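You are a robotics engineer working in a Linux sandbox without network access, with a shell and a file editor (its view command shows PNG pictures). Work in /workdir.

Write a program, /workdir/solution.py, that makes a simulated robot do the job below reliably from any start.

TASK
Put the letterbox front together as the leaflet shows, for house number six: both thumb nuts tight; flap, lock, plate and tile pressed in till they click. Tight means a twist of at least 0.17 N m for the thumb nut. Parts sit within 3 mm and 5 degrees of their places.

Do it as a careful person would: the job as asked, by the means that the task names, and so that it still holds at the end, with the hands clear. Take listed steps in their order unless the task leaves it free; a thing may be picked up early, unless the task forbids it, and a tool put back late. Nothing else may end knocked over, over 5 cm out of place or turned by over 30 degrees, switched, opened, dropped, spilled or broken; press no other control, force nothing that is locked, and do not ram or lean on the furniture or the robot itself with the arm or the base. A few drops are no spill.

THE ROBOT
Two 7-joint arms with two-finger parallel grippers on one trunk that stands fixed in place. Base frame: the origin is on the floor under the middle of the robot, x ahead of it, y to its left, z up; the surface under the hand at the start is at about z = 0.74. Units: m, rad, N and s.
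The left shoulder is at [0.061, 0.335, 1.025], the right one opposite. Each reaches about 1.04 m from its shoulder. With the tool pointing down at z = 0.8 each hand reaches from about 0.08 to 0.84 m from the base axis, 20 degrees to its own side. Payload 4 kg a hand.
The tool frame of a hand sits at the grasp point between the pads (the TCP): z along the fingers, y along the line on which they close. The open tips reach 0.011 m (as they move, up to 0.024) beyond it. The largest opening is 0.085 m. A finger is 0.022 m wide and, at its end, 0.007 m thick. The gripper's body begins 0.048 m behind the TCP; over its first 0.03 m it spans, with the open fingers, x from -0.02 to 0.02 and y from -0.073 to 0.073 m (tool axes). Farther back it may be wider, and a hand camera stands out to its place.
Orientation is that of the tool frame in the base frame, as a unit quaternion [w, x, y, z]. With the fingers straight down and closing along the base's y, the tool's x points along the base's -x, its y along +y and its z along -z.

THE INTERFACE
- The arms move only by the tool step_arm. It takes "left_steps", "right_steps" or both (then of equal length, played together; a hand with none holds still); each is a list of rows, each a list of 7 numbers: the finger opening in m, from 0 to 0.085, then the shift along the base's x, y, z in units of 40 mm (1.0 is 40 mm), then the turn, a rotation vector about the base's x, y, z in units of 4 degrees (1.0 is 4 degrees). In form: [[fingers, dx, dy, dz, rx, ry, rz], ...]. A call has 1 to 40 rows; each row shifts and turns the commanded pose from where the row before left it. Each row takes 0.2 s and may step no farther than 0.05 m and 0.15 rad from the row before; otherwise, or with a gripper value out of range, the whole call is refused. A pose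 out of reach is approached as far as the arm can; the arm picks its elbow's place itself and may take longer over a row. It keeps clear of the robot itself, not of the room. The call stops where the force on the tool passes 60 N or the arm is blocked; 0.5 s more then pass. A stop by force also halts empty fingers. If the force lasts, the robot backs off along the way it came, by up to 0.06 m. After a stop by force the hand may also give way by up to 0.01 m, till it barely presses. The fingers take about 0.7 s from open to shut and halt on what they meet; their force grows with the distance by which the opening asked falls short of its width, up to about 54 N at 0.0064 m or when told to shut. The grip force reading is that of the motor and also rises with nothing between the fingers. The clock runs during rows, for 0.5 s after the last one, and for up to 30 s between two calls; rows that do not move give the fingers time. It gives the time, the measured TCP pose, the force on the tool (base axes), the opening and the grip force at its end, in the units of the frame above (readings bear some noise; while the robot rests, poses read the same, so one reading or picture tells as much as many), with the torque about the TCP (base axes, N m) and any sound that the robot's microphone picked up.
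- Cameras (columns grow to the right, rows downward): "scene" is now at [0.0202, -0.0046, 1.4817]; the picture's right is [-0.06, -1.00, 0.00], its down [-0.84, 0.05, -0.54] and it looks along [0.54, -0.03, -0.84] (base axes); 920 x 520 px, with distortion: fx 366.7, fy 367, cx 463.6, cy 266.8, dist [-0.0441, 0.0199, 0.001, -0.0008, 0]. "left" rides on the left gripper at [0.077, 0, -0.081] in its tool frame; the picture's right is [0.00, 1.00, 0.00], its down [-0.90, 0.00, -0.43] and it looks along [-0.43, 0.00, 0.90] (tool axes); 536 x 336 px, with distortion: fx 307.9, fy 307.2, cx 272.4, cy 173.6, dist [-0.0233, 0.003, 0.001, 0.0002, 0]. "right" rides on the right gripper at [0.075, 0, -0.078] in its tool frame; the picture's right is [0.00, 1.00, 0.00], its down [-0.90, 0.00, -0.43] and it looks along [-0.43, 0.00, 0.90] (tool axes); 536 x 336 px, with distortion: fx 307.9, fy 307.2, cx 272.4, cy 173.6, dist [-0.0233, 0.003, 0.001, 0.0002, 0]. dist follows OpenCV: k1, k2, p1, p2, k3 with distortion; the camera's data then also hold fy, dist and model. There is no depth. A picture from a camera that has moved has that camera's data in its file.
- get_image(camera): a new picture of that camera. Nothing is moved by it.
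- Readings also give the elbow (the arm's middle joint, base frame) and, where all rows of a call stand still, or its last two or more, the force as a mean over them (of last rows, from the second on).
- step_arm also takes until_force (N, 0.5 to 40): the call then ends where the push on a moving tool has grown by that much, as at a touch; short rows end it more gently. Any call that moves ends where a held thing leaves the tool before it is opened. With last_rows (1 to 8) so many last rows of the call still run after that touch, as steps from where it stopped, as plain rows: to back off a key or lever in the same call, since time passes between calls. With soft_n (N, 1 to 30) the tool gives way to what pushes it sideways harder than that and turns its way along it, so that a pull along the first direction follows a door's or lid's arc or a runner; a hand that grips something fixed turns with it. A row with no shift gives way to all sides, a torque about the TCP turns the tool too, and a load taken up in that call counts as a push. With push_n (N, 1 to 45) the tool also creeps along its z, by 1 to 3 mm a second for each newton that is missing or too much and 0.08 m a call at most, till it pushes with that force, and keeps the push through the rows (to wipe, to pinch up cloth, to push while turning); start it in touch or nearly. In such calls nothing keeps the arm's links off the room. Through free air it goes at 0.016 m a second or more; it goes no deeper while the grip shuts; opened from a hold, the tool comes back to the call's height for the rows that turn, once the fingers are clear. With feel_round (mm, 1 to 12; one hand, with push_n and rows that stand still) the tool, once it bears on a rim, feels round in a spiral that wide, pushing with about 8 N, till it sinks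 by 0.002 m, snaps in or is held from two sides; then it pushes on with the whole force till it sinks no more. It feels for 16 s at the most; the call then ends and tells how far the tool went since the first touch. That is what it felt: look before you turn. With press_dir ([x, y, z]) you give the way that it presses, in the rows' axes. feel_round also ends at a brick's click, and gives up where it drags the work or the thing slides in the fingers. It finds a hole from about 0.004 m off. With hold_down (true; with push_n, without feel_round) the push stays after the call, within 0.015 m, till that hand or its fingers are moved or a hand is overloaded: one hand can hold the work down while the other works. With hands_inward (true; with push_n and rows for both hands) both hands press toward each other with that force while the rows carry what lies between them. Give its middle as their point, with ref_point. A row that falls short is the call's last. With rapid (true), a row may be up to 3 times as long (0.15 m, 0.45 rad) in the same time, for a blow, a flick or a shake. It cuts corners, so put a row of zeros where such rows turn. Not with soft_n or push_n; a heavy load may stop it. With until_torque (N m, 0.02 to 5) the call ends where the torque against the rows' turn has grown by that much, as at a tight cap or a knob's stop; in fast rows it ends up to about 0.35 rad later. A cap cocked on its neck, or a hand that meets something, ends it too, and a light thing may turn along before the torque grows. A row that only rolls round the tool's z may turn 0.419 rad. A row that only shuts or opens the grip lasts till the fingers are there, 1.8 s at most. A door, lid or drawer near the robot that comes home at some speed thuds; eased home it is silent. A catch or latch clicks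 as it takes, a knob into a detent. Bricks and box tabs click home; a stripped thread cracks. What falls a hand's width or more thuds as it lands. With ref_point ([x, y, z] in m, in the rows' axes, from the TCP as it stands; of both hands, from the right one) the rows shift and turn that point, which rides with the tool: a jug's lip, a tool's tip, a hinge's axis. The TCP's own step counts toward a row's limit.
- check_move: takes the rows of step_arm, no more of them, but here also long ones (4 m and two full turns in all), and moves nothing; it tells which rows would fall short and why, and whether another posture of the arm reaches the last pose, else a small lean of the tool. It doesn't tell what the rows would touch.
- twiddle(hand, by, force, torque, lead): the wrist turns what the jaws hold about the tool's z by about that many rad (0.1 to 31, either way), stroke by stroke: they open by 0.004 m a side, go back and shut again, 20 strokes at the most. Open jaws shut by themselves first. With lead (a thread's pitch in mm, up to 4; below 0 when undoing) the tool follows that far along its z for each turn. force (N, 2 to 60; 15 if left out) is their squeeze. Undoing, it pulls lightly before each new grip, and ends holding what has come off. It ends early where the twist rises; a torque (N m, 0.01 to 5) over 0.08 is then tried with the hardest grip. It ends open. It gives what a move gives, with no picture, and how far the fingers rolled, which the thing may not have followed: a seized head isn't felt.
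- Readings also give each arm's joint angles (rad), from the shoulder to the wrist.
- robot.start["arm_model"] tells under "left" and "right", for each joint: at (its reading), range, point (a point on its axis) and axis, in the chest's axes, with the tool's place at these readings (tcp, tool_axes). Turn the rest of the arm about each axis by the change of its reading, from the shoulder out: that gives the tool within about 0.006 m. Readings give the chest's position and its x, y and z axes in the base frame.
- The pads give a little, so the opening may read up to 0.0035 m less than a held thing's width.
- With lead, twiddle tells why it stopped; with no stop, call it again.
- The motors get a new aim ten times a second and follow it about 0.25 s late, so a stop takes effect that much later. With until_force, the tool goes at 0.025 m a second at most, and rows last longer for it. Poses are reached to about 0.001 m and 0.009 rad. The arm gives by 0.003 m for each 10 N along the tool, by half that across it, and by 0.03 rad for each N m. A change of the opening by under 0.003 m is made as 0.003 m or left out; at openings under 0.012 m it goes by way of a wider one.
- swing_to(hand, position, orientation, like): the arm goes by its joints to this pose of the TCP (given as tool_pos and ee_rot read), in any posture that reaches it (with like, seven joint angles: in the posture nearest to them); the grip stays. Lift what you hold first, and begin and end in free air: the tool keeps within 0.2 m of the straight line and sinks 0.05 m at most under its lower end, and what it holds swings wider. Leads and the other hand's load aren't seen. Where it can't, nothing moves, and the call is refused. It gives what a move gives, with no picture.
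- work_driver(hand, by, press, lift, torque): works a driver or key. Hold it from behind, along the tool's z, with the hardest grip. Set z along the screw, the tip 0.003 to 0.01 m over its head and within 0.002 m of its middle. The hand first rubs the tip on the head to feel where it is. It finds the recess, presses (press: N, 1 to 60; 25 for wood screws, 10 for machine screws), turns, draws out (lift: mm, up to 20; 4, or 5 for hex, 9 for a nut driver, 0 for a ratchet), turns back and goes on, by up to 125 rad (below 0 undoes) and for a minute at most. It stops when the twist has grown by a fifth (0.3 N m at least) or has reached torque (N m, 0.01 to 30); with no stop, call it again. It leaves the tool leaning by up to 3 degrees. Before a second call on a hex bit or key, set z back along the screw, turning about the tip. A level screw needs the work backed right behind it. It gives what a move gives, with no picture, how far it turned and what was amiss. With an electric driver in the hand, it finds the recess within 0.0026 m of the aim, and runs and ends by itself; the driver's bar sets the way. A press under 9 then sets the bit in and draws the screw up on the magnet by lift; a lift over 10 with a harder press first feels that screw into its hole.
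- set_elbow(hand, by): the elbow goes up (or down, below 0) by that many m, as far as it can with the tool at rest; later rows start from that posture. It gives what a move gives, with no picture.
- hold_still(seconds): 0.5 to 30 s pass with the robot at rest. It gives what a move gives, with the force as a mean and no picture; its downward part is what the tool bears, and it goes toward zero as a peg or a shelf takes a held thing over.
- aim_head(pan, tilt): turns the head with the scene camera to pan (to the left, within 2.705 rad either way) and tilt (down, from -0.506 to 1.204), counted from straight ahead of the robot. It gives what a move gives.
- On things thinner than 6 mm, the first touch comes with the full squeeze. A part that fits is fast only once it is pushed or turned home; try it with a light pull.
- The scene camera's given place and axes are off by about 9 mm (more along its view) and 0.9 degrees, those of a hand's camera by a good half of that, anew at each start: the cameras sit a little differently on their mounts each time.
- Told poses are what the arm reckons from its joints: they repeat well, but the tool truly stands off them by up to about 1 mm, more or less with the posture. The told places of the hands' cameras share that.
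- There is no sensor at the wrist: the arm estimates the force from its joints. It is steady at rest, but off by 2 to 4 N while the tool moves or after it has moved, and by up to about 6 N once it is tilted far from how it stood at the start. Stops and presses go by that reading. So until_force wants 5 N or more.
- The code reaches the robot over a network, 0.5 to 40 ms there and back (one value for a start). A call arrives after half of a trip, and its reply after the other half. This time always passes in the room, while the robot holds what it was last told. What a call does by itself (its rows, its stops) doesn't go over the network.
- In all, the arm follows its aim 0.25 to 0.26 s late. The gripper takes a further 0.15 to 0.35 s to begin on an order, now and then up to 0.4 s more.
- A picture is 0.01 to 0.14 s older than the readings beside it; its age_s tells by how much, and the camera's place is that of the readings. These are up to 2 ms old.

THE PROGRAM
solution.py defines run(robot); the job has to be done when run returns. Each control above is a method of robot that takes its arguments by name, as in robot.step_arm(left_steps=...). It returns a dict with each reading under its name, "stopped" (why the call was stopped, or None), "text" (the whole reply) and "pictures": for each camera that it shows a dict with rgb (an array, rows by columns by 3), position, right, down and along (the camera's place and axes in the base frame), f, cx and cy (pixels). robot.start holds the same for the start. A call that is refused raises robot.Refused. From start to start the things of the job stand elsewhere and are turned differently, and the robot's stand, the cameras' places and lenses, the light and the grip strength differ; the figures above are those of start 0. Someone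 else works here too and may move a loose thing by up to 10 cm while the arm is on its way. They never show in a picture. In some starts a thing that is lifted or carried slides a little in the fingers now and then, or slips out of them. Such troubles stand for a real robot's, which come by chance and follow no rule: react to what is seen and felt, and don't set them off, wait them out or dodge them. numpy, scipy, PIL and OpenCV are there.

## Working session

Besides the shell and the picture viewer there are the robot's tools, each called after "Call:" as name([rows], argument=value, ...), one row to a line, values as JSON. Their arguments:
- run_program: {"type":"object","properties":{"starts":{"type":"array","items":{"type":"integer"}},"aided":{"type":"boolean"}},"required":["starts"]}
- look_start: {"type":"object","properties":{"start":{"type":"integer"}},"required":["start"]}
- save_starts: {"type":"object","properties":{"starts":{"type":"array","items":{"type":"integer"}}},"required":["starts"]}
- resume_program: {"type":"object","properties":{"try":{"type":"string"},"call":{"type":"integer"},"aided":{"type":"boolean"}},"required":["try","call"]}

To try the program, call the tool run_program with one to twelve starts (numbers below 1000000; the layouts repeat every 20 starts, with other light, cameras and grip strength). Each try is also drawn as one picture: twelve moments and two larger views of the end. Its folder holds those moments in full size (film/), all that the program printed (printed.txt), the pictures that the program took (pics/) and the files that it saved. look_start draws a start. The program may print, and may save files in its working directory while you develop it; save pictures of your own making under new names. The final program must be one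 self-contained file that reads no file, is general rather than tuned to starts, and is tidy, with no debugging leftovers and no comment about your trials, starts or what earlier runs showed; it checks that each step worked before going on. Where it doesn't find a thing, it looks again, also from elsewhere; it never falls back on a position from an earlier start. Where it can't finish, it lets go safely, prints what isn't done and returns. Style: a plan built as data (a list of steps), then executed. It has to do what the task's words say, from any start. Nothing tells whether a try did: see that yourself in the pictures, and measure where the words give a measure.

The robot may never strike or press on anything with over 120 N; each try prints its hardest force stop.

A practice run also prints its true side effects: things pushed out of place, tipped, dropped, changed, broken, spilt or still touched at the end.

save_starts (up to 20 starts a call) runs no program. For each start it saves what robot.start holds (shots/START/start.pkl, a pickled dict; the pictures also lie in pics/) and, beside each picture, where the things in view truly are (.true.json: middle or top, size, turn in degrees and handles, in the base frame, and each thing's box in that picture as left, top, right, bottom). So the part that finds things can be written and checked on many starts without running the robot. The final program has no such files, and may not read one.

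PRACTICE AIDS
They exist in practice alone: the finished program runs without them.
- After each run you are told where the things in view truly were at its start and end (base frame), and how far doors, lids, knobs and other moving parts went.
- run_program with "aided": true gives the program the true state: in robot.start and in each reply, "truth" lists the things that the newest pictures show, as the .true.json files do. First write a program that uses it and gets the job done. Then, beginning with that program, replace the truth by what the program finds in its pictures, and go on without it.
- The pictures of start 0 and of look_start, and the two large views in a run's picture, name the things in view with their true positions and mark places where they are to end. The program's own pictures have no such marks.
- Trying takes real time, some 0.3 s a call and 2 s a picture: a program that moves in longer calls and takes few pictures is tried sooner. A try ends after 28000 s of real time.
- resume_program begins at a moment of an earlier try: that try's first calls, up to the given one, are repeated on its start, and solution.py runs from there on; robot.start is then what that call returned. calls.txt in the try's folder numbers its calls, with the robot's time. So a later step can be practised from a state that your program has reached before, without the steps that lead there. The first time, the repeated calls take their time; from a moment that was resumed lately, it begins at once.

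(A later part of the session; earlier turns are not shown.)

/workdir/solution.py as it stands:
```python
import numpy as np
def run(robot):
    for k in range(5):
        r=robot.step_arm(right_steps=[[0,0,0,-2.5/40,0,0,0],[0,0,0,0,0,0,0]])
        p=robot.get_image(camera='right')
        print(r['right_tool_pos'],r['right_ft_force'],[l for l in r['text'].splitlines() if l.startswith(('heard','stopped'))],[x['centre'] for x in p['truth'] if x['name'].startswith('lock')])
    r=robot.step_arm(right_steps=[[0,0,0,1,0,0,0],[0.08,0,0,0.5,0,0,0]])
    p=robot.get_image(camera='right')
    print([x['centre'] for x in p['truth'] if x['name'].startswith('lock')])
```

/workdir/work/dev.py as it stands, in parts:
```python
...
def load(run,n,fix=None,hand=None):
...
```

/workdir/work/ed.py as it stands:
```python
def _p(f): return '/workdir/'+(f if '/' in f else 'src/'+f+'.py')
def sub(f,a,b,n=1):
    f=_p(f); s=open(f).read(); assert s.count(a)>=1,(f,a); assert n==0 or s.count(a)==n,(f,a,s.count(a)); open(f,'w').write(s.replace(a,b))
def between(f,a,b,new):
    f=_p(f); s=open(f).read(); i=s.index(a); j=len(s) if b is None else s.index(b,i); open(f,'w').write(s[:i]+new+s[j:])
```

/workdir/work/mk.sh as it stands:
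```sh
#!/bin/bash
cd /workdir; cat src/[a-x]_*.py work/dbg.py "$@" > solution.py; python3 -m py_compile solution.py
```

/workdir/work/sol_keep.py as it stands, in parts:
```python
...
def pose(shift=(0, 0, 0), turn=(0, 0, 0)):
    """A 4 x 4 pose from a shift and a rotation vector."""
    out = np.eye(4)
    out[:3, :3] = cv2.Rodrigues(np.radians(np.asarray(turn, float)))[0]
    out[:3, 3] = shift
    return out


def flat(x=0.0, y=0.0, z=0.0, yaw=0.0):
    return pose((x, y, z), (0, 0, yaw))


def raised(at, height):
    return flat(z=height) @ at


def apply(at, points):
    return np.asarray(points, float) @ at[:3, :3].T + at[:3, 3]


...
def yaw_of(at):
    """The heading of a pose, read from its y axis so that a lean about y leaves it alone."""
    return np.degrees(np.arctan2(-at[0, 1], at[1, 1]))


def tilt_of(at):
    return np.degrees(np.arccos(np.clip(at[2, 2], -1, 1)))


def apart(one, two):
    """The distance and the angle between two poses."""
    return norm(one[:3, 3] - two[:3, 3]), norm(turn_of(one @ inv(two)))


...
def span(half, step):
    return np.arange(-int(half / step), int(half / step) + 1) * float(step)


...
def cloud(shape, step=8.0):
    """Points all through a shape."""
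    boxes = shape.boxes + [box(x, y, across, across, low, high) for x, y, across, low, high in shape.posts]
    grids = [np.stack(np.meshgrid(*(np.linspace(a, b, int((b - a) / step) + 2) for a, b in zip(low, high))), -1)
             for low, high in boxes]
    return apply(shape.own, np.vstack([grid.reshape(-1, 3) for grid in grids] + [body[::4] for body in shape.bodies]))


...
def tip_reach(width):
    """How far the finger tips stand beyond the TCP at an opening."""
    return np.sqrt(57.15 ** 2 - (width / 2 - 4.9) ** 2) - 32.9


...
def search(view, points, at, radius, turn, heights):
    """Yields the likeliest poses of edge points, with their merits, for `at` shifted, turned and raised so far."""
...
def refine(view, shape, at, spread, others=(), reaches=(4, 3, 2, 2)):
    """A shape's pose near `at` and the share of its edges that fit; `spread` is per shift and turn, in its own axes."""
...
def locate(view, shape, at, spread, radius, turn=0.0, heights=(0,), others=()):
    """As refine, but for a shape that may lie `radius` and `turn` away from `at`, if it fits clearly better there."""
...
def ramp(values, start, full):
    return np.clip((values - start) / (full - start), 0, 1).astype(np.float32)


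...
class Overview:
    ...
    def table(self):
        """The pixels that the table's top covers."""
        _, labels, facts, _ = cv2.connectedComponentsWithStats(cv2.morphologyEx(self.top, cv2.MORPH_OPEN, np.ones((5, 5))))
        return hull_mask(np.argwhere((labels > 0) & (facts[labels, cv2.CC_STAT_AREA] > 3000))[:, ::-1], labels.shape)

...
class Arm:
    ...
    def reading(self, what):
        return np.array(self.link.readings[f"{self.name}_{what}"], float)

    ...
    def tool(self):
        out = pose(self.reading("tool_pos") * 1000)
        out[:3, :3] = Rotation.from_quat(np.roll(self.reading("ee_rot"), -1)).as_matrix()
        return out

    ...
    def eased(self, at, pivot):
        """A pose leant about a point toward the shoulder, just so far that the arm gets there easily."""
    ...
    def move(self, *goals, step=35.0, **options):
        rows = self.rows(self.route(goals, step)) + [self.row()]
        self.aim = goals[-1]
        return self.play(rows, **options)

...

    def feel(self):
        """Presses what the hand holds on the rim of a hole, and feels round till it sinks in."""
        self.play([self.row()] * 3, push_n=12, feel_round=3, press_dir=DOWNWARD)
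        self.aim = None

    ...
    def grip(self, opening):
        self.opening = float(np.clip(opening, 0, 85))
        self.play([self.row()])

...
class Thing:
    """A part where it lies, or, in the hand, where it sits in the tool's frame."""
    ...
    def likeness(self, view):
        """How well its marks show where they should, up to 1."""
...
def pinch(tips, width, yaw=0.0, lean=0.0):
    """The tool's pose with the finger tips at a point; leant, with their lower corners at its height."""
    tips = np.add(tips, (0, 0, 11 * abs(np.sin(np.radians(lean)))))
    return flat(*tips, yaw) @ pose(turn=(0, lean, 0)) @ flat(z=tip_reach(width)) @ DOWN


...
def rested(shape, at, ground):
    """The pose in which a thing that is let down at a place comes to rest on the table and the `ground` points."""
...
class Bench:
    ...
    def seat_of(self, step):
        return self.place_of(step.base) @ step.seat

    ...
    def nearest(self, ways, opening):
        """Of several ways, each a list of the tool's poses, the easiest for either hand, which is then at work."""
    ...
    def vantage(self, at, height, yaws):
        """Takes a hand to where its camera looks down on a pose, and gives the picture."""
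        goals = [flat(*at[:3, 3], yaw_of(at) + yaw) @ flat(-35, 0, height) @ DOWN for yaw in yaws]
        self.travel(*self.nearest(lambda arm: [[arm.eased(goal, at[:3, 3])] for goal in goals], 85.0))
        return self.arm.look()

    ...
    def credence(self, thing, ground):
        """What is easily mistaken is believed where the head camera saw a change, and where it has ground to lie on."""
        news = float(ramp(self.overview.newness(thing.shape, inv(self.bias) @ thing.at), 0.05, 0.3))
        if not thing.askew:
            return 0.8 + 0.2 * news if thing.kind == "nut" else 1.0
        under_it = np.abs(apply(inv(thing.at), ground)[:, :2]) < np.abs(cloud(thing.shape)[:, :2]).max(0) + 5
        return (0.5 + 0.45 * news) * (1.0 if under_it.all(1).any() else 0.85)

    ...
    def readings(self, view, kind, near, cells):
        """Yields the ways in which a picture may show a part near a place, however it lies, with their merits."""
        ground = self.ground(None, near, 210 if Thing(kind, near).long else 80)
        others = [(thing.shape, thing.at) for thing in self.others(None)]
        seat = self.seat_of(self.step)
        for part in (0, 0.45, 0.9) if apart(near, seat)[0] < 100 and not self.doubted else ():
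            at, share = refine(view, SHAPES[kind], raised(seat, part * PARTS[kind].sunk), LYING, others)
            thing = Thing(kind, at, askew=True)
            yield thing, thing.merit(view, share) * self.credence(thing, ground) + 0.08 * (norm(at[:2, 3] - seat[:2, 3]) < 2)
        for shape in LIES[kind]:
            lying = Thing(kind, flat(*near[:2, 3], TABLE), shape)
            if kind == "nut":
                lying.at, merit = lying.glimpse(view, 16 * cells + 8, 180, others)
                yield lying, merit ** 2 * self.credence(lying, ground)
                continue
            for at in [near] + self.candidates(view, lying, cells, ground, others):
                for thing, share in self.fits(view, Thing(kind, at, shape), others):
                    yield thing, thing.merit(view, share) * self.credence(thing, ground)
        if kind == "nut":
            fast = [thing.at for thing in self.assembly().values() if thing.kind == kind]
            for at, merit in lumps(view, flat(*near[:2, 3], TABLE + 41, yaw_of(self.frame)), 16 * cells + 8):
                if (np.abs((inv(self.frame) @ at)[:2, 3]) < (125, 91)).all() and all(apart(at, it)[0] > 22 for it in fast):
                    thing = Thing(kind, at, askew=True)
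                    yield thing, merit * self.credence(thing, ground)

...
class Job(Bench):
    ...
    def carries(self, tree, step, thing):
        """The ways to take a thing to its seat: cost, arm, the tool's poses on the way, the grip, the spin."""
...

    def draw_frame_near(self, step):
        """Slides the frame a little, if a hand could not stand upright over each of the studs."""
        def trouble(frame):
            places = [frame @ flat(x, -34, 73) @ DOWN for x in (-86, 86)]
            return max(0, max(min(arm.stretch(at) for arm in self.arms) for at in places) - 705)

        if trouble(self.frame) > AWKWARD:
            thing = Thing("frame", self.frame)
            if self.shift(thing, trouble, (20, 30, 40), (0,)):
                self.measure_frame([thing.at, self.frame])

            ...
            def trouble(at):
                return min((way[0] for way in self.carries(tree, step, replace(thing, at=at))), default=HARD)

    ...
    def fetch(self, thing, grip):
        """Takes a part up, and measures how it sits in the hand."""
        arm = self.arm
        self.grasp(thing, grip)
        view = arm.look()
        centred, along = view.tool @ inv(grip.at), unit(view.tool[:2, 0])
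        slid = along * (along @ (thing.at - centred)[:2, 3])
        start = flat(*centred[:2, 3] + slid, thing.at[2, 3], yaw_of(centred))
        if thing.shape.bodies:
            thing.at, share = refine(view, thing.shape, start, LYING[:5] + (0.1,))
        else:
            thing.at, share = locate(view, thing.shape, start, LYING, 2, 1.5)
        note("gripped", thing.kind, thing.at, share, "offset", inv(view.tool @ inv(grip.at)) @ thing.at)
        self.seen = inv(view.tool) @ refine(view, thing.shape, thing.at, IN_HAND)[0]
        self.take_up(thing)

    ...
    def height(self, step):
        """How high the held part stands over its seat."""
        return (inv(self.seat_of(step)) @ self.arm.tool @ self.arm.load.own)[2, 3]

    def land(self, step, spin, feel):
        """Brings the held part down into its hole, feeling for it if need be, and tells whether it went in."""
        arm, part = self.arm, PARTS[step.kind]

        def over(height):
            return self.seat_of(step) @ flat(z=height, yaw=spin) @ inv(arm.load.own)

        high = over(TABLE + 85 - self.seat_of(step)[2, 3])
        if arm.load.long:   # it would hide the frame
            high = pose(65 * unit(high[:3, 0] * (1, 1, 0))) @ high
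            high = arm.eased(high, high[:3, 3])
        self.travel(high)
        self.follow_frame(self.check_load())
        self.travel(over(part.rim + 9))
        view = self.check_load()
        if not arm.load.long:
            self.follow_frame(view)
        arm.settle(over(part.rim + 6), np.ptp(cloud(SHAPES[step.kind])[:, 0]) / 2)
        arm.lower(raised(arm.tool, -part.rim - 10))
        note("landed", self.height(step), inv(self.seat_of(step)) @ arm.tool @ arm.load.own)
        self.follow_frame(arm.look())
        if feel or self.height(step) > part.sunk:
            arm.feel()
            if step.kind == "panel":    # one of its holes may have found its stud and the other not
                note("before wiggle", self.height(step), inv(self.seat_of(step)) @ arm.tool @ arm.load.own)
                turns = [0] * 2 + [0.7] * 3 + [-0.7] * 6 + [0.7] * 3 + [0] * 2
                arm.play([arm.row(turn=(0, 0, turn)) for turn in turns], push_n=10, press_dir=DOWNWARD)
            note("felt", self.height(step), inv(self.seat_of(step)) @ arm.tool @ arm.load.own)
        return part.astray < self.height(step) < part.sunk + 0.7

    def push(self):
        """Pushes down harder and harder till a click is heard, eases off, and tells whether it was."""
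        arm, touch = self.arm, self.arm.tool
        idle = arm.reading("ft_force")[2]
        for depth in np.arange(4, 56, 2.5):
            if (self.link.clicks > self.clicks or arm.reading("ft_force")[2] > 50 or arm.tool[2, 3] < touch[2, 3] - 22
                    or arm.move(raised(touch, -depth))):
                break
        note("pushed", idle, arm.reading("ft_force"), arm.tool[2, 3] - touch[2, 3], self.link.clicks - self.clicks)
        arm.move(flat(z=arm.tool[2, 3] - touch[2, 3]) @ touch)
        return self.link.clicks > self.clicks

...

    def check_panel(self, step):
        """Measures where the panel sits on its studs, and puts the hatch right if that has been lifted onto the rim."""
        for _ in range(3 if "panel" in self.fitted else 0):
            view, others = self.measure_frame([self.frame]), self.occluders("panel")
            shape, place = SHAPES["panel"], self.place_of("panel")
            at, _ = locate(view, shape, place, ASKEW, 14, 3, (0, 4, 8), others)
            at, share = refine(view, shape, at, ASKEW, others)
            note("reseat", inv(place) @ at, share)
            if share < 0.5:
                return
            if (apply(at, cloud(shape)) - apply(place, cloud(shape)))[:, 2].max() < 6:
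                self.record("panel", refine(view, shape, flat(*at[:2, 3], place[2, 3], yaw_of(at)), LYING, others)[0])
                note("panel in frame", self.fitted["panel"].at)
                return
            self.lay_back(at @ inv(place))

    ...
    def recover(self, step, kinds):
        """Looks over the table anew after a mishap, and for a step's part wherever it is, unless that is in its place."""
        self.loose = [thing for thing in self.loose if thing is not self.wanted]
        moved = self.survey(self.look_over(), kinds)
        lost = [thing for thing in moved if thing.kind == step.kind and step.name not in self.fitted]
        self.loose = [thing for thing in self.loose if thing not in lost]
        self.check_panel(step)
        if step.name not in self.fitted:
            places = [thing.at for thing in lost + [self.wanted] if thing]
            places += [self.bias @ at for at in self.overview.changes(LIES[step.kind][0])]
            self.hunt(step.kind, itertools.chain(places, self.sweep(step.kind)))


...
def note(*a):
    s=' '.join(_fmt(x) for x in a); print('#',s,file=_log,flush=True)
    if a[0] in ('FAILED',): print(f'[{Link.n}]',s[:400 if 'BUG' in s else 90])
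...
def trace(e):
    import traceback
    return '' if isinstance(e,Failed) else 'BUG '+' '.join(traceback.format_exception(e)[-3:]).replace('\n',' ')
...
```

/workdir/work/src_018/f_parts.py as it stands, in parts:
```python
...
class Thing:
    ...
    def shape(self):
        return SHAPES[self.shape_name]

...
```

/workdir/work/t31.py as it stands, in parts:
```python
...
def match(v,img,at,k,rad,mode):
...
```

```bash
cd /workdir; cp work/sol_keep.py solution.py; python3 - <<'E'
import glob,re,numpy as np
for f in sorted(glob.glob('/workdir/runs/02[0-6]_*/log.txt')):
    t=open(f).read()
    if 'STEP lock' not in t: continue
    t=t.split('STEP lock')[1].split('# STEP')[0]; out=[]; last=None
    for l in t.split('\n'):
        F=re.search(r' F \[([^\]]*)\]',l)
        if 'feel_round' in l: out.append('feel')
        if 'snap' in l or 'click' in l and 'heard' in l: out.append(f'SNAP({last})')
        if F: last=F.group(1).split(',')[-1].strip()
        if l.startswith(('# landed','# felt','# keyway')): out.append(l[2:].split(' [')[0].replace('keyway ','k').replace('landed ','L').replace('felt ','f').split(' ')[0])
    print(f.split('/')[3],*out)
E
```

```text
020_start44 L10.18 k-0.76 SNAP(19.5)
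020_start50 L10.68 k-2.13 k-0.38 SNAP(13.6)
020_start52 L9.11 k-49.73 k1.01 SNAP(13.6)
020_start53 L11.24 k10.22 k-0.65 SNAP(16.6)
020_start54 L8.76 k-0.41 SNAP(20.9)
020_start55 L8.05 k-34.51 k-0.12 SNAP(11.1)
020_start56 L9.77 k-61.36 k2.92 k0.83 SNAP(21.5)
020_start57 L11.17 k3.19 k-0.68 SNAP(14.9)
020_start59 L10.64 k-89.75 k-1.33 SNAP(23.8)
021_start42 L7.70 k21.15 k0.46 SNAP(13.7)
021_start43 L11.27 k-56.74 k-4.09 k-1.90
021_start51 L11.62 k-0.44 SNAP(17.6)
021_start58 L6.64 k-67.65 k-1.46 SNAP(14.9)
022_start40 L6.01 k-4.83 k-1.06 SNAP(12.2)
022_start41 L17.24 feel f5.51 k69.38 k1.91 k0.20 SNAP(12.9)
022_start42 L10.36 k1.62 k0.60 SNAP(17.0)
022_start44 L11.58 k74.88 k0.16 SNAP(18.6)
022_start45 L11.52 k-73.47 k0.82 SNAP(16.2)
022_start46 L12.21 k40.27 k0.16 SNAP(24.2)
022_start47 L10.55 k-2.15 k0.01 SNAP(15.4)
022_start48 L16.71 feel f5.63 k-59.25 k1.00 SNAP(19.0)
023_start52 L8.26 k-50.07 k2.26 k-0.34 SNAP(15.0)
023_start53 L10.88 k11.33 k-0.65 SNAP(18.2)
023_start54 L6.29 k-0.75 SNAP(19.8)
023_start55 L6.30 k15.48 k-8.89 k0.37 SNAP(9.5)
023_start56 L7.53 k-59.29 k-0.36 SNAP(21.2)
023_start57 L10.83 k1.31 k0.03 SNAP(15.8)
024_start60 L12.29 k1.56 k-0.59 SNAP(21.7)
024_start61 L17.28 feel f5.91 k52.96 k-0.83 SNAP(18.6)
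024_start62 L10.36 k0.96 SNAP(13.8)
024_start63 L15.94 feel f7.08 k-42.72 k-0.13 SNAP(22.9)
024_start64 L10.17 k0.00 SNAP(15.9)
024_start65 L7.68 k-3.11 k0.04 SNAP(15.9)
024_start67 L9.45 k-0.07 SNAP(14.7)
024_start68
024_start69 L11.45 k10.72 k-0.07 SNAP(20.0)
024_start70
026_start70 L11.14 k-0.76 SNAP(22.8)
026_start71 L17.72 feel f4.89 k0.34 SNAP(9.1)
026_start72 L12.00 k-69.52 k-2.56 k0.20 SNAP(16.9)
026_start73 L10.37 k-10.24 k-0.07 SNAP(21.6)
026_start74 L11.73 k2.84 k-0.02 SNAP(20.4)
026_start75 L4.37 k-37.16 k0.87 SNAP(13.4)
026_start76 L12.10 k-59.96 k-3.69 k-0.03 SNAP(21.8)
026_start77 L5.51 k0.12 SNAP(10.5)
026_start78 L9.39 k63.56 k-0.06 SNAP(19.3)
026_start79 L13.10 feel f5.97 k-0.30 SNAP(30.0)
```

```bash
cd /workdir; cat > work/e21.py <<'E'
from ed import *
between('h_job','    def push(self):','        arm.move(flat(z=arm.tool[2, 3] - touch[2, 3]) @ touch)','''    def push(self):
        """Pushes down harder and harder till a click is heard and the part bears firmly, and tells whether it clicked."""
        arm, touch = self.arm, self.arm.tool
        for depth in np.arange(4, 56, 2.5):
            enough = 18 if self.link.clicks > self.clicks else 50
            if arm.reading("ft_force")[2] > enough or arm.tool[2, 3] < touch[2, 3] - 22 or arm.move(raised(touch, -depth)):
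                break
        note("pushed", arm.reading("ft_force"), arm.tool[2, 3] - touch[2, 3], self.link.clicks - self.clicks)
''')
sub('e_arm','''    def feel(self):''','''    def feel(self, force=12):''')
sub('e_arm','push_n=12, feel_round=3','push_n=force, feel_round=3')
sub('h_job','''        if feel or self.height(step) > part.sunk:
            arm.feel()
''','''        if feel or self.height(step) > part.sunk:
            arm.feel(8 if step.kind == "lock" else 12)      # the lock must not click before it is turned into line
''')
E
cd work && python3 e21.py && cd ..; cat work/hook_cfg.py work/hook_drop.py; python3 -c "import pyflakes" ; python3 -c "import pycodestyle"; python3 -c "import pylint"; grep -n "note(" src/*.py | grep -v "^\S*\s*note(.*)$" | cut -c1-120
```

```text
SEED=3
PD=1.0
LATE=0.7
DROP={'left nut','right nut'}


# ---- dev only: let parts fall on the way
_play=Arm.play
_rng=None; _plan={}
def _hook_play(self,rows,**options):
    global _rng
    job=Link.job
    if _rng is None: _rng=np.random.default_rng(int(np.asarray(job.link.robot.start['pictures']['scene']['rgb'],float).sum())+SEED)
    if self.load and self.opening==0 and not options and job.step.name in DROP and len(rows)>2:
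        p=_plan.setdefault(job.step.name,[_rng.choice([1,2,-1],p=[.7*PD,.3*PD,1-PD]),0])
        if p[1]==p[0]:
            p[1]+=1
            k=int(_rng.integers(max(1,int(len(rows)*LATE)),len(rows)))
            w=self.width/1000+0.012
            _play(self,rows[:k][:-37 or None] if k>37 else [])
            _play(self,rows[:k][-37:]+[[w]+r[1:] for r in (rows[k:]+[self.row()]*3)[:3]])
            self.aim=None
            note('HOOK drop',job.step.name,k,len(rows),self.tool@self.load.at)
            return 'the held thing left the tool (hook)'
        p[1]+=1
    return _play(self,rows,**options)
Arm.play=_hook_playTraceback (most recent call last):
  File "<string>", line 1, in <module>
    import pyflakes
ModuleNotFoundError: No module named 'pyflakes'
Traceback (most recent call last):
  File "<string>", line 1, in <module>
    import pycodestyle
ModuleNotFoundError: No module named 'pycodestyle'
Traceback (most recent call last):
  File "<string>", line 1, in <module>
    import pylint
ModuleNotFoundError: No module named 'pylint'
```

```bash
cd /workdir; cat > work/head.txt <<'E'
"""Puts the letterbox front together with two arms. Lengths are in mm and angles in degrees.

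The head camera tells roughly where things lie. The hand cameras, calibrated on the frame, measure
them closely by fitting their edges. PLAN, at the end, lists the steps. Each part is fetched,
fitted, made fast and checked; after a mishap the table is looked over anew and the step is resumed.
"""
E
cat > work/final.py <<'E'
import glob,re,ast,sys
text=open('/workdir/work/head.txt').read()+''.join(open(f).read() for f in sorted(glob.glob('/workdir/src/[a-x]_*.py')))
text=''.join(l for l in text.splitlines(True) if not re.match(r'\s*note\(.*\)$',l))
assert 'note(' not in text and 'trace(' not in text
tree=ast.parse(text)
for fn in ast.walk(tree):
    if isinstance(fn,ast.FunctionDef):
        st={n.id for n in ast.walk(fn) if isinstance(n,ast.Name) and isinstance(n.ctx,ast.Store)}|{a.arg for a in fn.args.args}
        ld={n.id for n in ast.walk(fn) if isinstance(n,ast.Name) and isinstance(n.ctx,ast.Load)}
        for u in st-ld-{'_','self'}: print('unused local',fn.name,u)
words=re.findall(r'\w+',text)
names=[n.name for n in ast.walk(tree) if isinstance(n,(ast.FunctionDef,ast.ClassDef))]
names+=[n.attr for n in ast.walk(tree) if isinstance(n,ast.Attribute) and isinstance(n.ctx,ast.Store)]
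names+=[t.id for n in tree.body if isinstance(n,ast.Assign) for t in ast.walk(n) if isinstance(t,ast.Name) and isinstance(t.ctx,ast.Store)]
names+=[a.asname or a.name for n in tree.body if isinstance(n,(ast.Import,ast.ImportFrom)) for a in n.names]
for n in set(names):
    if words.count(n)<2 and n not in('run','__post_init__'): print('unused',n)
L=text.splitlines()
print(len(L),'lines; longest',max(map(len,L)),'over 120:',sum(len(l)>120 for l in L))
open(sys.argv[1],'w').write(text)
E
python3 work/final.py work/final_try.py; awk 'length>120{print FILENAME":"FNR": "length}' src/*.py | wc -l;  awk 'length>120' work/final_try.py | cut -c1-150
```

```text
unused local draw_frame_near step
unused local fetch share
unused local check_panel step
1955 lines; longest 135 over 120: 41
45
        x, y = (cv2.Sobel(cv2.GaussianBlur(self.tone, (0, 0), 0.8), cv2.CV_32F, *order) / 8 for order in ((1, 0), (0, 1)))
        _, labels, facts, _ = cv2.connectedComponentsWithStats(cv2.morphologyEx(self.top, cv2.MORPH_OPEN, np.ones((5, 5))))
        self.news = cv2.morphologyEx(ramp(change, 6, 16) * np.float32(self.maps["wood"] < 0.7), cv2.MORPH_CLOSE, np.ones((5, 5)))
        return np.vstack([points, apply(middle, np.c_[span(half_x, step)[column], span(half_y, step)[row], 0 * row - 12])])
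        """Goes aside into the usual posture; a wrist that is flipped over is first held straight out and flipped back."""
    "panel": Part(56, (0, 0, 1.5), rim=17, sunk=10, sure=0.95, rest=12, marks=marks(8, [(3, -8, k) for k in (2, 8, 14)])),
        What faces up mirrors the ceiling and the rest the table. On its side it shows its ribs, and upside down its hole.
    """Yields the poses, shifted from `at` by up to a radius, that are most like a nut's, any way up, and their merits."""
        contrast = norm(cv2.filter2D(image, -1, inner / inner.sum() - outer / outer.sum()), axis=2)[half:-half, half:-half]
        for kind, near in sorted(known, key=lambda old: order(old[0])) + [(kind, None) for kind in sorted(kinds, key=order)]:
        """Finds the frame at one of these poses, and gives the picture; at first each hand learns how its camera sits."""
        """Looks at the frame from two sides, first from high enough to see both its ends; gives the fix and its pose."""
            at, merit = max(((at, replace(thing, at=at).merit(view, share) if len(yaws) > 1 else share) for at, share in fits),
        yaws = [0] if thing.round else range(0, 360 if thing.shape.bodies or thing.long and thing.marked else 180, sweep)
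                trials.append((trial.at, (trial.merit(view, merit) if thing.kind == "flap" else merit) * self.credence(trial, ground)))
        """Yields the ways to fit a part to a picture, aslant as it starts or flat on a level near by, with their shares."""
            fit, share = refine(trial.clearest(view), trial.shape, trial.at @ flat(yaw=yaw), spread, others, (5, 4, 3, 2, 2))
            yield thing, thing.merit(view, share) * self.credence(thing, ground) + 0.08 * (norm(at[:2, 3] - seat[:2, 3]) < 2)
                if (np.abs((inv(self.frame) @ at)[:2, 3]) < (125, 91)).all() and all(apart(at, it)[0] > 22 for it in fast):
        best = max(((thing, merit + 0.02 * thing.own[:3, 2] @ face) for thing, merit in self.readings(view, kind, near, cells)),
        """Looks at one place after another, and closely from several sides at what may be a part; yields what it sees."""
                        view = self.vantage(thing.at @ flat(turn, turn), 150 if long else 115, (turn, turn + 180) if long else ANY_WAY)
        hover = max(28, cloud(thing.shape)[:, 2].max() + 10 - apply(grip.at, (0, 0, tip_reach(grip.width)))[2]) + 6 * thing.askew
            self.loose = [other for other in self.loose if other.kind != "rest"] + [Thing("rest", raised(thing.at, -thing.rest))]
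            return replace(thing, at=rested(thing.shape, flat(*(thing.at[:3, 3] + shift)[:2], TABLE, yaw_of(thing.at)), ground))
        shift = max((apply(flat(yaw=heading), (distance, 0, 0)) for heading in ANY_WAY for distance in (25, 45, 70)), key=merit)
        grid = [flat(x, y, TABLE, yaw) for x in range(280, 700, 40) for y in range(-400, 440, 40) for yaw in range(0, 360, 15)]
        """Gives the way to take a step's part to its seat, after moving it about till there is one; none if it is there."""
            elif not (usual and trouble(thing.at) > AWKWARD and self.shift(thing, trouble, (0, 40, 80, 130, 200), turns)):
            at, share = max((refine(view, load.shape, raised(before, -drop), IN_HAND) for drop in (0, 2, 4, 6, 9, 12, -3)),
        """Pushes down harder and harder till a click is heard and the part bears firmly, and tells whether it clicked."""
            if arm.reading("ft_force")[2] > enough or arm.tool[2, 3] < touch[2, 3] - 22 or arm.move(raised(touch, -depth)):
        return (not self.doubted and norm(off[:2, 3]) < (6 if step.kind == "nut" else 3) and off[2, 3] < max(4, part.sunk)
            arm.move(raised(arm.tool, self.seat_of(step)[2, 3] + 32 - arm.tool[2, 3]))     # keeps the tips off the panel
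            start, end = self.nearest(lambda arm: [[lock @ pinch(part.tips, part.width, yaw + turn) for turn in (error, 0)]
        goal, = self.nearest(lambda arm: [[arm.eased(top @ pinch((0, 0, 0), 0, yaw), top[:3, 3])] for yaw in ANY_WAY], 0.0)
        height, yaws = (150, (0, 180)) if self.fitted[step.name].long else (110, (90, 270) if step.kind == "lock" else ANY_WAY)
            distance, angle = apart(refine(view, thing.shape, thing.at, FREE, others)[0] if thing.long else thing.at, seat)
            if (share > (0.65 if step.kind == "panel" else 0.35) and distance < 4.5 and (angle < 5 or step.kind == "nut")
        """Takes the hatch, which is off its place by a pose, and lays it back into the frame with all that it carries."""
        """Looks over the table anew after a mishap, and for a step's part wherever it is, unless that is in its place."""
```

```bash
cd /workdir; cat src/d_finder.py; grep -n "" src/*.py | awk -F: '{l=$0; sub(/^[^:]*:[^:]*:/,"",l); if (length(l)>120 && l !~ /^ *note\(/) print $1":"$2}' | tr '\n' ' '
```

```text
# ---------------------------------------------------------------- finding the parts from afar

AREA = flat(580, 60, TABLE), 460, 620   # the middle and the half sides of what the hands can get at


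def ramp(values, start, full):
    return np.clip((values - start) / (full - start), 0, 1).astype(np.float32)


def under(image, mask):
    """For each place of a mask within an image, the image's mean under it."""
    return cv2.matchTemplate(np.float32(image), np.float32(mask / mask.sum()), cv2.TM_CCORR)


def average(image, boxes, yaw, step):
    """For each place in a picture of the table, its mean over the ground that boxes cover, turned about that place."""
    half = max(norm(np.abs(corners).max(0)[:2]) for corners in boxes)
    x, y = np.meshgrid(span(half, step), span(half, step))
    local = apply(flat(yaw=-yaw), np.stack([x, y, 0 * x], -1))[..., :2]
    mask = np.any([((local >= low[:2]) & (local <= high[:2])).all(-1) for low, high in boxes], 0)
    return np.maximum(cv2.filter2D(image, -1, np.float32(mask / mask.sum()), borderType=cv2.BORDER_CONSTANT), 0)


def fence(length, width, gap, thick=8):
    """Boxes that run round a rectangle at a distance."""
    x, y = (length + thick) / 2 + gap, (width + thick) / 2 + gap
    return [box(i * x, j * y, 2 * x * abs(j) + thick, 2 * y * abs(i) + thick, 0, 0)
            for i, j in ((-1, 0), (1, 0), (0, -1), (0, 1))]


@dataclass
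class Patch:
    """How a thing shows from afar: one material on its face, another all round it."""
    material: str
    face: list
    ground: str
    around: list
    height: float
    period: float = 180.0
    least: float = 0.0      # a face that is filled no more than this counts for nothing
    crowded: float = 0.0    # what a side counts for when something else lies right beside it


PATCHES = {
    "frame": Patch("pale", SHAPES["frame"].boxes, "wood", fence(250, 182, 22), 30, 360, 0.5, 0.6),
    "hatch": Patch("pale", [box(0, 0, 208, 96, 0, 0)], "wood", fence(214, 102, 10), 9),
    "panel": Patch("pale", [box(0, 0, 196, 50, 0, 0)], "wood", fence(202, 56, 8), 18),
    "flap": Patch("dark", [box(0, 0, 208, 26, 0, 0)], "wood", fence(214, 30, 6), 6),
    "plate": Patch("blue", [box(0, 0, 48, 24, 0, 0)], "bare", fence(50, 24, 8), 9),
    "tile": Patch("speck", [box(0, 0, 34, 44, 0, 0)], "bare", fence(34, 44, 8), 9),
    "nut": Patch("speck", [box(0, 0, 20, 20, 0, 0)], "bare", fence(24, 24, 6), 11, 5),
    "lock": Patch("brass", [box(0, 0, 20, 16, 0, 0)], "bare", fence(28, 22, 6), 11),
}


class Overview:
    """A picture of the table from afar, with a map for each material of how surely the pixels show it."""

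    def __init__(self, view):
        self.view = view
        red, green, blue = np.moveaxis(np.log(cv2.GaussianBlur(view.rgb, (0, 0), 0.6) + 8), 2, 0)
        traits = np.dstack([(red + green + blue) / 3, red - green, green - blue])
        ahead = view.plane(traits, flat(500, 50, TABLE), 280, 380, 8).reshape(-1, 3)
        ahead = ahead[ahead[:, 0] > 0]
        low, high = np.percentile(ahead[:, 1], (60, 90))
        wood = np.median(ahead[(ahead[:, 1] >= low) & (ahead[:, 1] <= high)], 0)
        light, redness, yellowness = np.moveaxis(traits - wood, 2, 0)
        pallor = -redness - yellowness
        window = int(82.5 * view.focus[0] / (view.camera[2, 3] - TABLE)) | 1
        sheen = cv2.medianBlur(np.uint8(np.clip(pallor, 0, 0.3) * 800), min(window, 151)) / 800
        plain, speck = ramp(pallor, 0.12, 0.28), ramp(pallor - sheen, 0.08, 0.22)
        coloured = ramp(yellowness - redness, 0.1, 0.24)

        self.maps = {"wood": 1 - np.maximum(plain, coloured), "bare": 1 - np.maximum((plain + speck) / 2, coloured),
                     "pale": plain * ramp(light, -0.05, 0.2), "dark": plain * ramp(light, 0.15, -0.05),
                     "speck": speck, "blue": ramp(pallor, 0.45, 0.7),
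                     "brass": np.maximum(ramp(yellowness - np.abs(redness), 0.03, 0.12), 0.6 * speck)}
        self.top = np.uint8((np.abs(redness) < 0.05) & (np.abs(pallor) < 0.1) & (light > -0.3))
        self.news = None

    @cached_property
    def table(self):
        """The pixels that the table's top covers."""
        _, labels, facts, _ = cv2.connectedComponentsWithStats(cv2.morphologyEx(self.top, cv2.MORPH_OPEN, np.ones((5, 5))))
        return hull_mask(np.argwhere((labels > 0) & (facts[labels, cv2.CC_STAT_AREA] > 3000))[:, ::-1], labels.shape)

    def compare(self, earlier):
        """Maps where things show now that an earlier picture from the same place did not show."""
        low, high = cv2.erode(earlier.tone, np.ones((3, 3))), cv2.dilate(earlier.tone, np.ones((3, 3)))
        change = norm(self.view.tone - np.clip(self.view.tone, low, high), axis=2) * self.table
        self.news = cv2.morphologyEx(ramp(change, 6, 16) * np.float32(self.maps["wood"] < 0.7), cv2.MORPH_CLOSE, np.ones((5, 5)))

    def newness(self, shape, at):
        """How much of a thing would lie where the picture has changed."""
        return sample(self.news, self.view.project(apply(at, cloud(shape)))[None]).mean()

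    def changes(self, shape, step=3.0):
        """The places of the changes that are most like a thing in size."""
        middle, half_x, half_y = AREA
        _, _, facts, middles = cv2.connectedComponentsWithStats(np.uint8(self.level(self.news, 26, step) > 0.5))
        misfits = np.abs(np.log(facts[1:, cv2.CC_STAT_AREA] * step ** 2 / np.ptp(cloud(shape)[:, :2], axis=0).prod()))
        return [middle @ flat(*(middles[1 + i] * step - (half_x, half_y)), 26) for i in np.argsort(misfits)[:3]
                if misfits[i] < 3]

    def level(self, image, height, step):
        middle, half_x, half_y = AREA
        return self.view.plane(image, raised(middle, height), half_x, half_y, step)

    def spot(self, name, near=None, step=3.0):
        """The pose on the table, anywhere or near a given one, at which a thing matches best, and how well, up to 1."""
        patch = PATCHES[name]
        reach = 15 + np.abs(patch.around).max() * 1.5
        middle, half_x, half_y = AREA if near is None else (flat(*near[:2, 3], TABLE), reach, reach)
        face, around = (self.view.plane(self.maps[key], raised(middle, patch.height), half_x, half_y, step)
                        for key in (patch.material, patch.ground))
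        x, y = np.meshgrid(span(half_x, step), span(half_y, step))
        best = middle, 0.0
        for yaw in np.arange(0, patch.period, 5):
            sides = np.sort([average(around, [side], yaw, step) for side in patch.around], 0)
            sides[0] += patch.crowded * (1 - sides[0])
            match = ramp(average(face, patch.face, yaw, step), patch.least, 1) * np.sqrt(sides.prod(0))
            _, merit, _, (column, row) = cv2.minMaxLoc(match * (near is None or np.hypot(x, y) < 15))
            if merit > best[1]:
                best = middle @ flat(x[row, column], y[row, column], 0, yaw), merit
        return best

    def blot(self, shape, at):
        """Paints a thing that has been found over with bare table."""
        covered = cv2.dilate(self.view.mask(apply(at, cloud(shape))), np.ones((7, 7))) > 0
        for key, values in self.maps.items():
            values[covered] = key in ("wood", "bare")

    def clutter(self, step=10.0):
        """Points that may lie within the things not painted over, and points beyond the table's edge.

        The tallest things are leaflets, which lean back.
        """
        middle, half_x, half_y = AREA
        layers = [self.level(self.maps["wood"], height, step) < 0.1 for height in np.arange(0, 280, step)]
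        table = self.level(cv2.erode(self.table, np.ones((13, 13))), 0, step) > 0.5
        solid = np.logical_and.accumulate([table & layer for layer in layers])
        layer, row, column = np.nonzero(solid)
        points = apply(middle, np.c_[span(half_x, step)[column], span(half_y, step)[row], layer * step])
        points[:, :2] += unit(points[:, :2]) * (0.45 * step * layer * solid[-1, row, column])[:, None]
        row, column = np.nonzero(~table)
        return np.vstack([points, apply(middle, np.c_[span(half_x, step)[column], span(half_y, step)[row], 0 * row - 12])])
src/c_vision.py:34 src/d_finder.py:86 src/d_finder.py:93 src/d_finder.py:148 src/e_arm.py:185 src/f_parts.py:38 src/f_parts.py:115 src/f_parts.py:216 src/f_parts.py:225 src/g_bench.py:183 src/g_bench.py:201 src/g_bench.py:236 src/g_bench.py:266 src/g_bench.py:297 src/g_bench.py:307 src/g_bench.py:311 src/g_bench.py:319 src/g_bench.py:331 src/g_bench.py:344 src/g_bench.py:351 src/g_bench.py:357 src/g_bench.py:365 src/h_job.py:46 src/h_job.py:73 src/h_job.py:114 src/h_job.py:123 src/h_job.py:149 src/h_job.py:212 src/h_job.py:227 src/h_job.py:261 src/h_job.py:307 src/h_job.py:311 src/h_job.py:331 src/h_job.py:372 src/h_job.py:392 src/h_job.py:410 src/h_job.py:422 src/h_job.py:428 src/h_job.py:432 src/h_job.py:458 src/h_job.py:474 
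```

```bash
cd /workdir; cp -r src work/src_026; cat > work/e22.py <<'E'
from ed import *
sub('c_vision','''        x, y = (cv2.Sobel(cv2.GaussianBlur(self.tone, (0, 0), 0.8), cv2.CV_32F, *order) / 8 for order in ((1, 0), (0, 1)))
''','''        smooth = cv2.GaussianBlur(self.tone, (0, 0), 0.8)
        x, y = (cv2.Sobel(smooth, cv2.CV_32F, *order) / 8 for order in ((1, 0), (0, 1)))
''')
sub('d_finder','''        _, labels, facts, _ = cv2.connectedComponentsWithStats(cv2.morphologyEx(self.top, cv2.MORPH_OPEN, np.ones((5, 5))))
''','''        top = cv2.morphologyEx(self.top, cv2.MORPH_OPEN, np.ones((5, 5)))
        _, labels, facts, _ = cv2.connectedComponentsWithStats(top)
''')
sub('d_finder','''        self.news = cv2.morphologyEx(ramp(change, 6, 16) * np.float32(self.maps["wood"] < 0.7), cv2.MORPH_CLOSE, np.ones((5, 5)))
''','''        news = ramp(change, 6, 16) * np.float32(self.maps["wood"] < 0.7)
        self.news = cv2.morphologyEx(news, cv2.MORPH_CLOSE, np.ones((5, 5)))
''')
sub('d_finder','''        return np.vstack([points, apply(middle, np.c_[span(half_x, step)[column], span(half_y, step)[row], 0 * row - 12])])
''','''        beyond = apply(middle, np.c_[span(half_x, step)[column], span(half_y, step)[row], 0 * row - 12])
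        return np.vstack([points, beyond])
''')
sub('e_arm','a wrist that is flipped over is first held straight out and flipped back.','a flipped wrist is first held straight out and flipped back.')
sub('f_parts','''sunk=10, sure=0.95, rest=12, marks=''','''sunk=10, sure=0.95, rest=12,
                  marks=''')
sub('f_parts','''What faces up mirrors the ceiling and the rest the table. On its side it shows its ribs, and upside down its hole.''','''What faces up mirrors the ceiling and the rest the table.
        On its side it shows its ribs, and upside down its hole.''')
sub('f_parts','''Yields the poses, shifted from `at` by up to a radius, that are most like a nut's, any way up, and their merits.''','''Yields the poses within a radius of `at` that are most like a nut's, any way up, and their merits.''')
sub('f_parts','''        contrast = norm(cv2.filter2D(image, -1, inner / inner.sum() - outer / outer.sum()), axis=2)[half:-half, half:-half]
''','''        kernel = inner / inner.sum() - outer / outer.sum()
        contrast = norm(cv2.filter2D(image, -1, kernel), axis=2)[half:-half, half:-half]
''')
sub('g_bench','''        for kind, near in sorted(known, key=lambda old: order(old[0])) + [(kind, None) for kind in sorted(kinds, key=order)]:
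''','''        anywhere = [(kind, None) for kind in sorted(kinds, key=order)]
        for kind, near in sorted(known, key=lambda old: order(old[0])) + anywhere:
''')
sub('g_bench','''Finds the frame at one of these poses, and gives the picture; at first each hand learns how its camera sits.''','''Finds the frame at one of these poses, and gives the picture; at first the hand cameras are calibrated.''')
sub('g_bench','''Looks at the frame from two sides, first from high enough to see both its ends; gives the fix and its pose.''','''Looks at the frame from two sides, first from high enough to see both ends; gives the fix and its pose.''')
sub('g_bench','''            at, merit = max(((at, replace(thing, at=at).merit(view, share) if len(yaws) > 1 else share) for at, share in fits),
                            key=lambda result: result[1])
''','''            if len(yaws) > 1:
                fits = [(at, replace(thing, at=at).merit(view, share)) for at, share in fits]
            at, merit = max(fits, key=lambda fit: fit[1])
''')
sub('g_bench','''        yaws = [0] if thing.round else range(0, 360 if thing.shape.bodies or thing.long and thing.marked else 180, sweep)
''','''        period = 360 if thing.shape.bodies or thing.long and thing.marked else 180
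        yaws = [0] if thing.round else range(0, period, sweep)
''')
sub('g_bench','''                trials.append((trial.at, (trial.merit(view, merit) if thing.kind == "flap" else merit) * self.credence(trial, ground)))
''','''                if thing.kind == "flap":
                    merit = trial.merit(view, merit)
                trials.append((trial.at, merit * self.credence(trial, ground)))
''')
sub('g_bench','''Yields the ways to fit a part to a picture, aslant as it starts or flat on a level near by, with their shares.''','''Yields a part fitted to a picture, aslant as it starts or flat on a level near by, and the shares.''')
sub('g_bench','''trial.at @ flat(yaw=yaw), spread, others, (5, 4, 3, 2, 2))''','''trial.at @ flat(yaw=yaw), spread, others,
                                (5, 4, 3, 2, 2))''')
sub('g_bench','''            thing = Thing(kind, at, askew=True)
            yield thing, thing.merit(view, share) * self.credence(thing, ground) + 0.08 * (norm(at[:2, 3] - seat[:2, 3]) < 2)
''','''            thing, seated = Thing(kind, at, askew=True), norm(at[:2, 3] - seat[:2, 3]) < 2
            yield thing, thing.merit(view, share) * self.credence(thing, ground) + 0.08 * seated
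''')
sub('g_bench','''                if (np.abs((inv(self.frame) @ at)[:2, 3]) < (125, 91)).all() and all(apart(at, it)[0] > 22 for it in fast):
''','''                on_frame = (np.abs((inv(self.frame) @ at)[:2, 3]) < (125, 91)).all()
                if on_frame and all(apart(at, other)[0] > 22 for other in fast):
''')
sub('g_bench','''        best = max(((thing, merit + 0.02 * thing.own[:3, 2] @ face) for thing, merit in self.readings(view, kind, near, cells)),
''','''        readings = self.readings(view, kind, near, cells)
        best = max(((thing, merit + 0.02 * thing.own[:3, 2] @ face) for thing, merit in readings),
''')
sub('g_bench','''Looks at one place after another, and closely from several sides at what may be a part; yields what it sees.''','''Looks at one place after another, and from several sides at what may be a part; yields what it sees.''')
sub('g_bench','''                        view = self.vantage(thing.at @ flat(turn, turn), 150 if long else 115, (turn, turn + 180) if long else ANY_WAY)
''','''                        height, yaws = (150, (turn, turn + 180)) if long else (115, ANY_WAY)
                        view = self.vantage(thing.at @ flat(turn, turn), height, yaws)
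''')
sub('h_job','''        hover = max(28, cloud(thing.shape)[:, 2].max() + 10 - apply(grip.at, (0, 0, tip_reach(grip.width)))[2]) + 6 * thing.askew
''','''        depth = cloud(thing.shape)[:, 2].max() - apply(grip.at, (0, 0, tip_reach(grip.width)))[2]
        hover = max(28, depth + 10) + 6 * thing.askew
''')
sub('h_job','''            self.loose = [other for other in self.loose if other.kind != "rest"] + [Thing("rest", raised(thing.at, -thing.rest))]
''','''            self.loose = [other for other in self.loose if other.kind != "rest"]
            self.loose.append(Thing("rest", raised(thing.at, -thing.rest)))
''')
sub('h_job','''            return replace(thing, at=rested(thing.shape, flat(*(thing.at[:3, 3] + shift)[:2], TABLE, yaw_of(thing.at)), ground))
''','''            place = flat(*(thing.at[:3, 3] + shift)[:2], TABLE, yaw_of(thing.at))
            return replace(thing, at=rested(thing.shape, place, ground))
''')
sub('h_job','''        shift = max((apply(flat(yaw=heading), (distance, 0, 0)) for heading in ANY_WAY for distance in (25, 45, 70)), key=merit)
''','''        shifts = [apply(flat(yaw=heading), (distance, 0, 0)) for heading in ANY_WAY for distance in (25, 45, 70)]
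        shift = max(shifts, key=merit)
''')
sub('h_job','''        grid = [flat(x, y, TABLE, yaw) for x in range(280, 700, 40) for y in range(-400, 440, 40) for yaw in range(0, 360, 15)]
''','''        grid = [flat(x, y, TABLE, yaw) for x in range(280, 700, 40) for y in range(-400, 440, 40)
                for yaw in range(0, 360, 15)]
''')
sub('h_job','''Gives the way to take a step's part to its seat, after moving it about till there is one; none if it is there.''','''Gives the way to take a step's part to its seat, moving it about till there is one; none if it is there.''')
sub('h_job','''            elif not (usual and trouble(thing.at) > AWKWARD and self.shift(thing, trouble, (0, 40, 80, 130, 200), turns)):
''','''            elif not (usual and trouble(thing.at) > AWKWARD
                      and self.shift(thing, trouble, (0, 40, 80, 130, 200), turns)):
''')
sub('h_job','''            at, share = max((refine(view, load.shape, raised(before, -drop), IN_HAND) for drop in (0, 2, 4, 6, 9, 12, -3)),
                            key=lambda result: result[1] - 0.02 * apart(result[0], before)[0])
''','''            fits = [refine(view, load.shape, raised(before, -drop), IN_HAND) for drop in (0, 2, 4, 6, 9, 12, -3)]
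            at, share = max(fits, key=lambda fit: fit[1] - 0.02 * apart(fit[0], before)[0])
''')
sub('h_job','''Pushes down harder and harder till a click is heard and the part bears firmly, and tells whether it clicked.''','''Pushes down harder and harder till the part has clicked and bears firmly; tells whether it clicked.''')
sub('h_job','''            enough = 18 if self.link.clicks > self.clicks else 50
            if arm.reading("ft_force")[2] > enough or arm.tool[2, 3] < touch[2, 3] - 22 or arm.move(raised(touch, -depth)):
''','''            firm = arm.reading("ft_force")[2] > (18 if self.link.clicks > self.clicks else 50)
            if firm or arm.tool[2, 3] < touch[2, 3] - 22 or arm.move(raised(touch, -depth)):
''')
sub('h_job','''        return (not self.doubted and norm(off[:2, 3]) < (6 if step.kind == "nut" else 3) and off[2, 3] < max(4, part.sunk)
                and tilt_of(off) < (2.5 if self.wanted.long else 10) and (self.wanted.round or turn < 5))
''','''        near = norm(off[:2, 3]) < (6 if step.kind == "nut" else 3) and off[2, 3] < max(4, part.sunk)
        straight = tilt_of(off) < (2.5 if self.wanted.long else 10) and (self.wanted.round or turn < 5)
        return near and straight and not self.doubted
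''')
sub('h_job','''            arm.move(raised(arm.tool, self.seat_of(step)[2, 3] + 32 - arm.tool[2, 3]))     # keeps the tips off the panel
''','''            arm.move(raised(arm.tool, self.seat_of(step)[2, 3] + 32 - arm.tool[2, 3]))  # keeps the tips off the panel
''')
sub('h_job','''            start, end = self.nearest(lambda arm: [[lock @ pinch(part.tips, part.width, yaw + turn) for turn in (error, 0)]
                                                   for yaw in ANY_WAY], part.width + 12)
''','''            ways = [[lock @ pinch(part.tips, part.width, yaw + turn) for turn in (error, 0)] for yaw in ANY_WAY]
            start, end = self.nearest(lambda _: ways, part.width + 12)
''')
sub('h_job','''        goal, = self.nearest(lambda arm: [[arm.eased(top @ pinch((0, 0, 0), 0, yaw), top[:3, 3])] for yaw in ANY_WAY], 0.0)
''','''        upright = [top @ pinch((0, 0, 0), 0, yaw) for yaw in ANY_WAY]
        goal, = self.nearest(lambda arm: [[arm.eased(at, top[:3, 3])] for at in upright], 0.0)
''')
sub('h_job','''        height, yaws = (150, (0, 180)) if self.fitted[step.name].long else (110, (90, 270) if step.kind == "lock" else ANY_WAY)
''','''        long = self.fitted[step.name].long
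        height, yaws = (150, (0, 180)) if long else (110, (90, 270) if step.kind == "lock" else ANY_WAY)
''')
sub('h_job','''thing.at, FREE, others)[0] if thing.long else thing.at, seat)''','''thing.at, FREE, others)[0] if long else thing.at, seat)''')
sub('h_job','''            if (share > (0.65 if step.kind == "panel" else 0.35) and distance < 4.5 and (angle < 5 or step.kind == "nut")
                    and (not thing.marked or thing.likeness(view) > 0.5)):
''','''            seen = share > (0.65 if step.kind == "panel" else 0.35) and (not thing.marked or thing.likeness(view) > 0.5)
            if seen and distance < 4.5 and (angle < 5 or step.kind == "nut"):
''')
sub('h_job','''Takes the hatch, which is off its place by a pose, and lays it back into the frame with all that it carries.''','''Lays the hatch, which is off its place by a pose, back into the frame with all that it carries.''')
sub('h_job','''Looks over the table anew after a mishap, and for a step's part wherever it is, unless that is in its place.''','''Looks over the table anew after a mishap, and for a step's part, unless that is in its place.''')
sub('h_job','''            thing.at, share = refine(view, thing.shape, start, LYING[:5] + (0.1,))
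        else:
            thing.at, share = locate(view, thing.shape, start, LYING, 2, 1.5)
        note("gripped", thing.kind, thing.at, share, "offset"''','''            thing.at, _ = refine(view, thing.shape, start, LYING[:5] + (0.1,))
        else:
            thing.at, _ = locate(view, thing.shape, start, LYING, 2, 1.5)
        note("gripped", thing.kind, thing.at, _, "offset"''')
sub('h_job','def draw_frame_near(self, step)','def draw_frame_near(self, _step)')
sub('h_job','def check_panel(self, step)','def check_panel(self, _step=None)')
sub('h_job','        self.check_panel(step)\n','        self.check_panel()\n')
E
cd work && python3 e22.py && cd .. && python3 work/final.py work/final_try.py; awk 'length>120' work/final_try.py | cut -c1-150
cat > work/hook_cfg.py <<'E'
SEED=11
PD=0.5
LATE=0.25
DROP={s.name for s in PLAN}
E
bash work/mk.sh work/hook_cfg.py work/hook_drop.py
```

```text
unused local draw_frame_near _step
unused local check_panel _step
1980 lines; longest 120 over 120: 0
```

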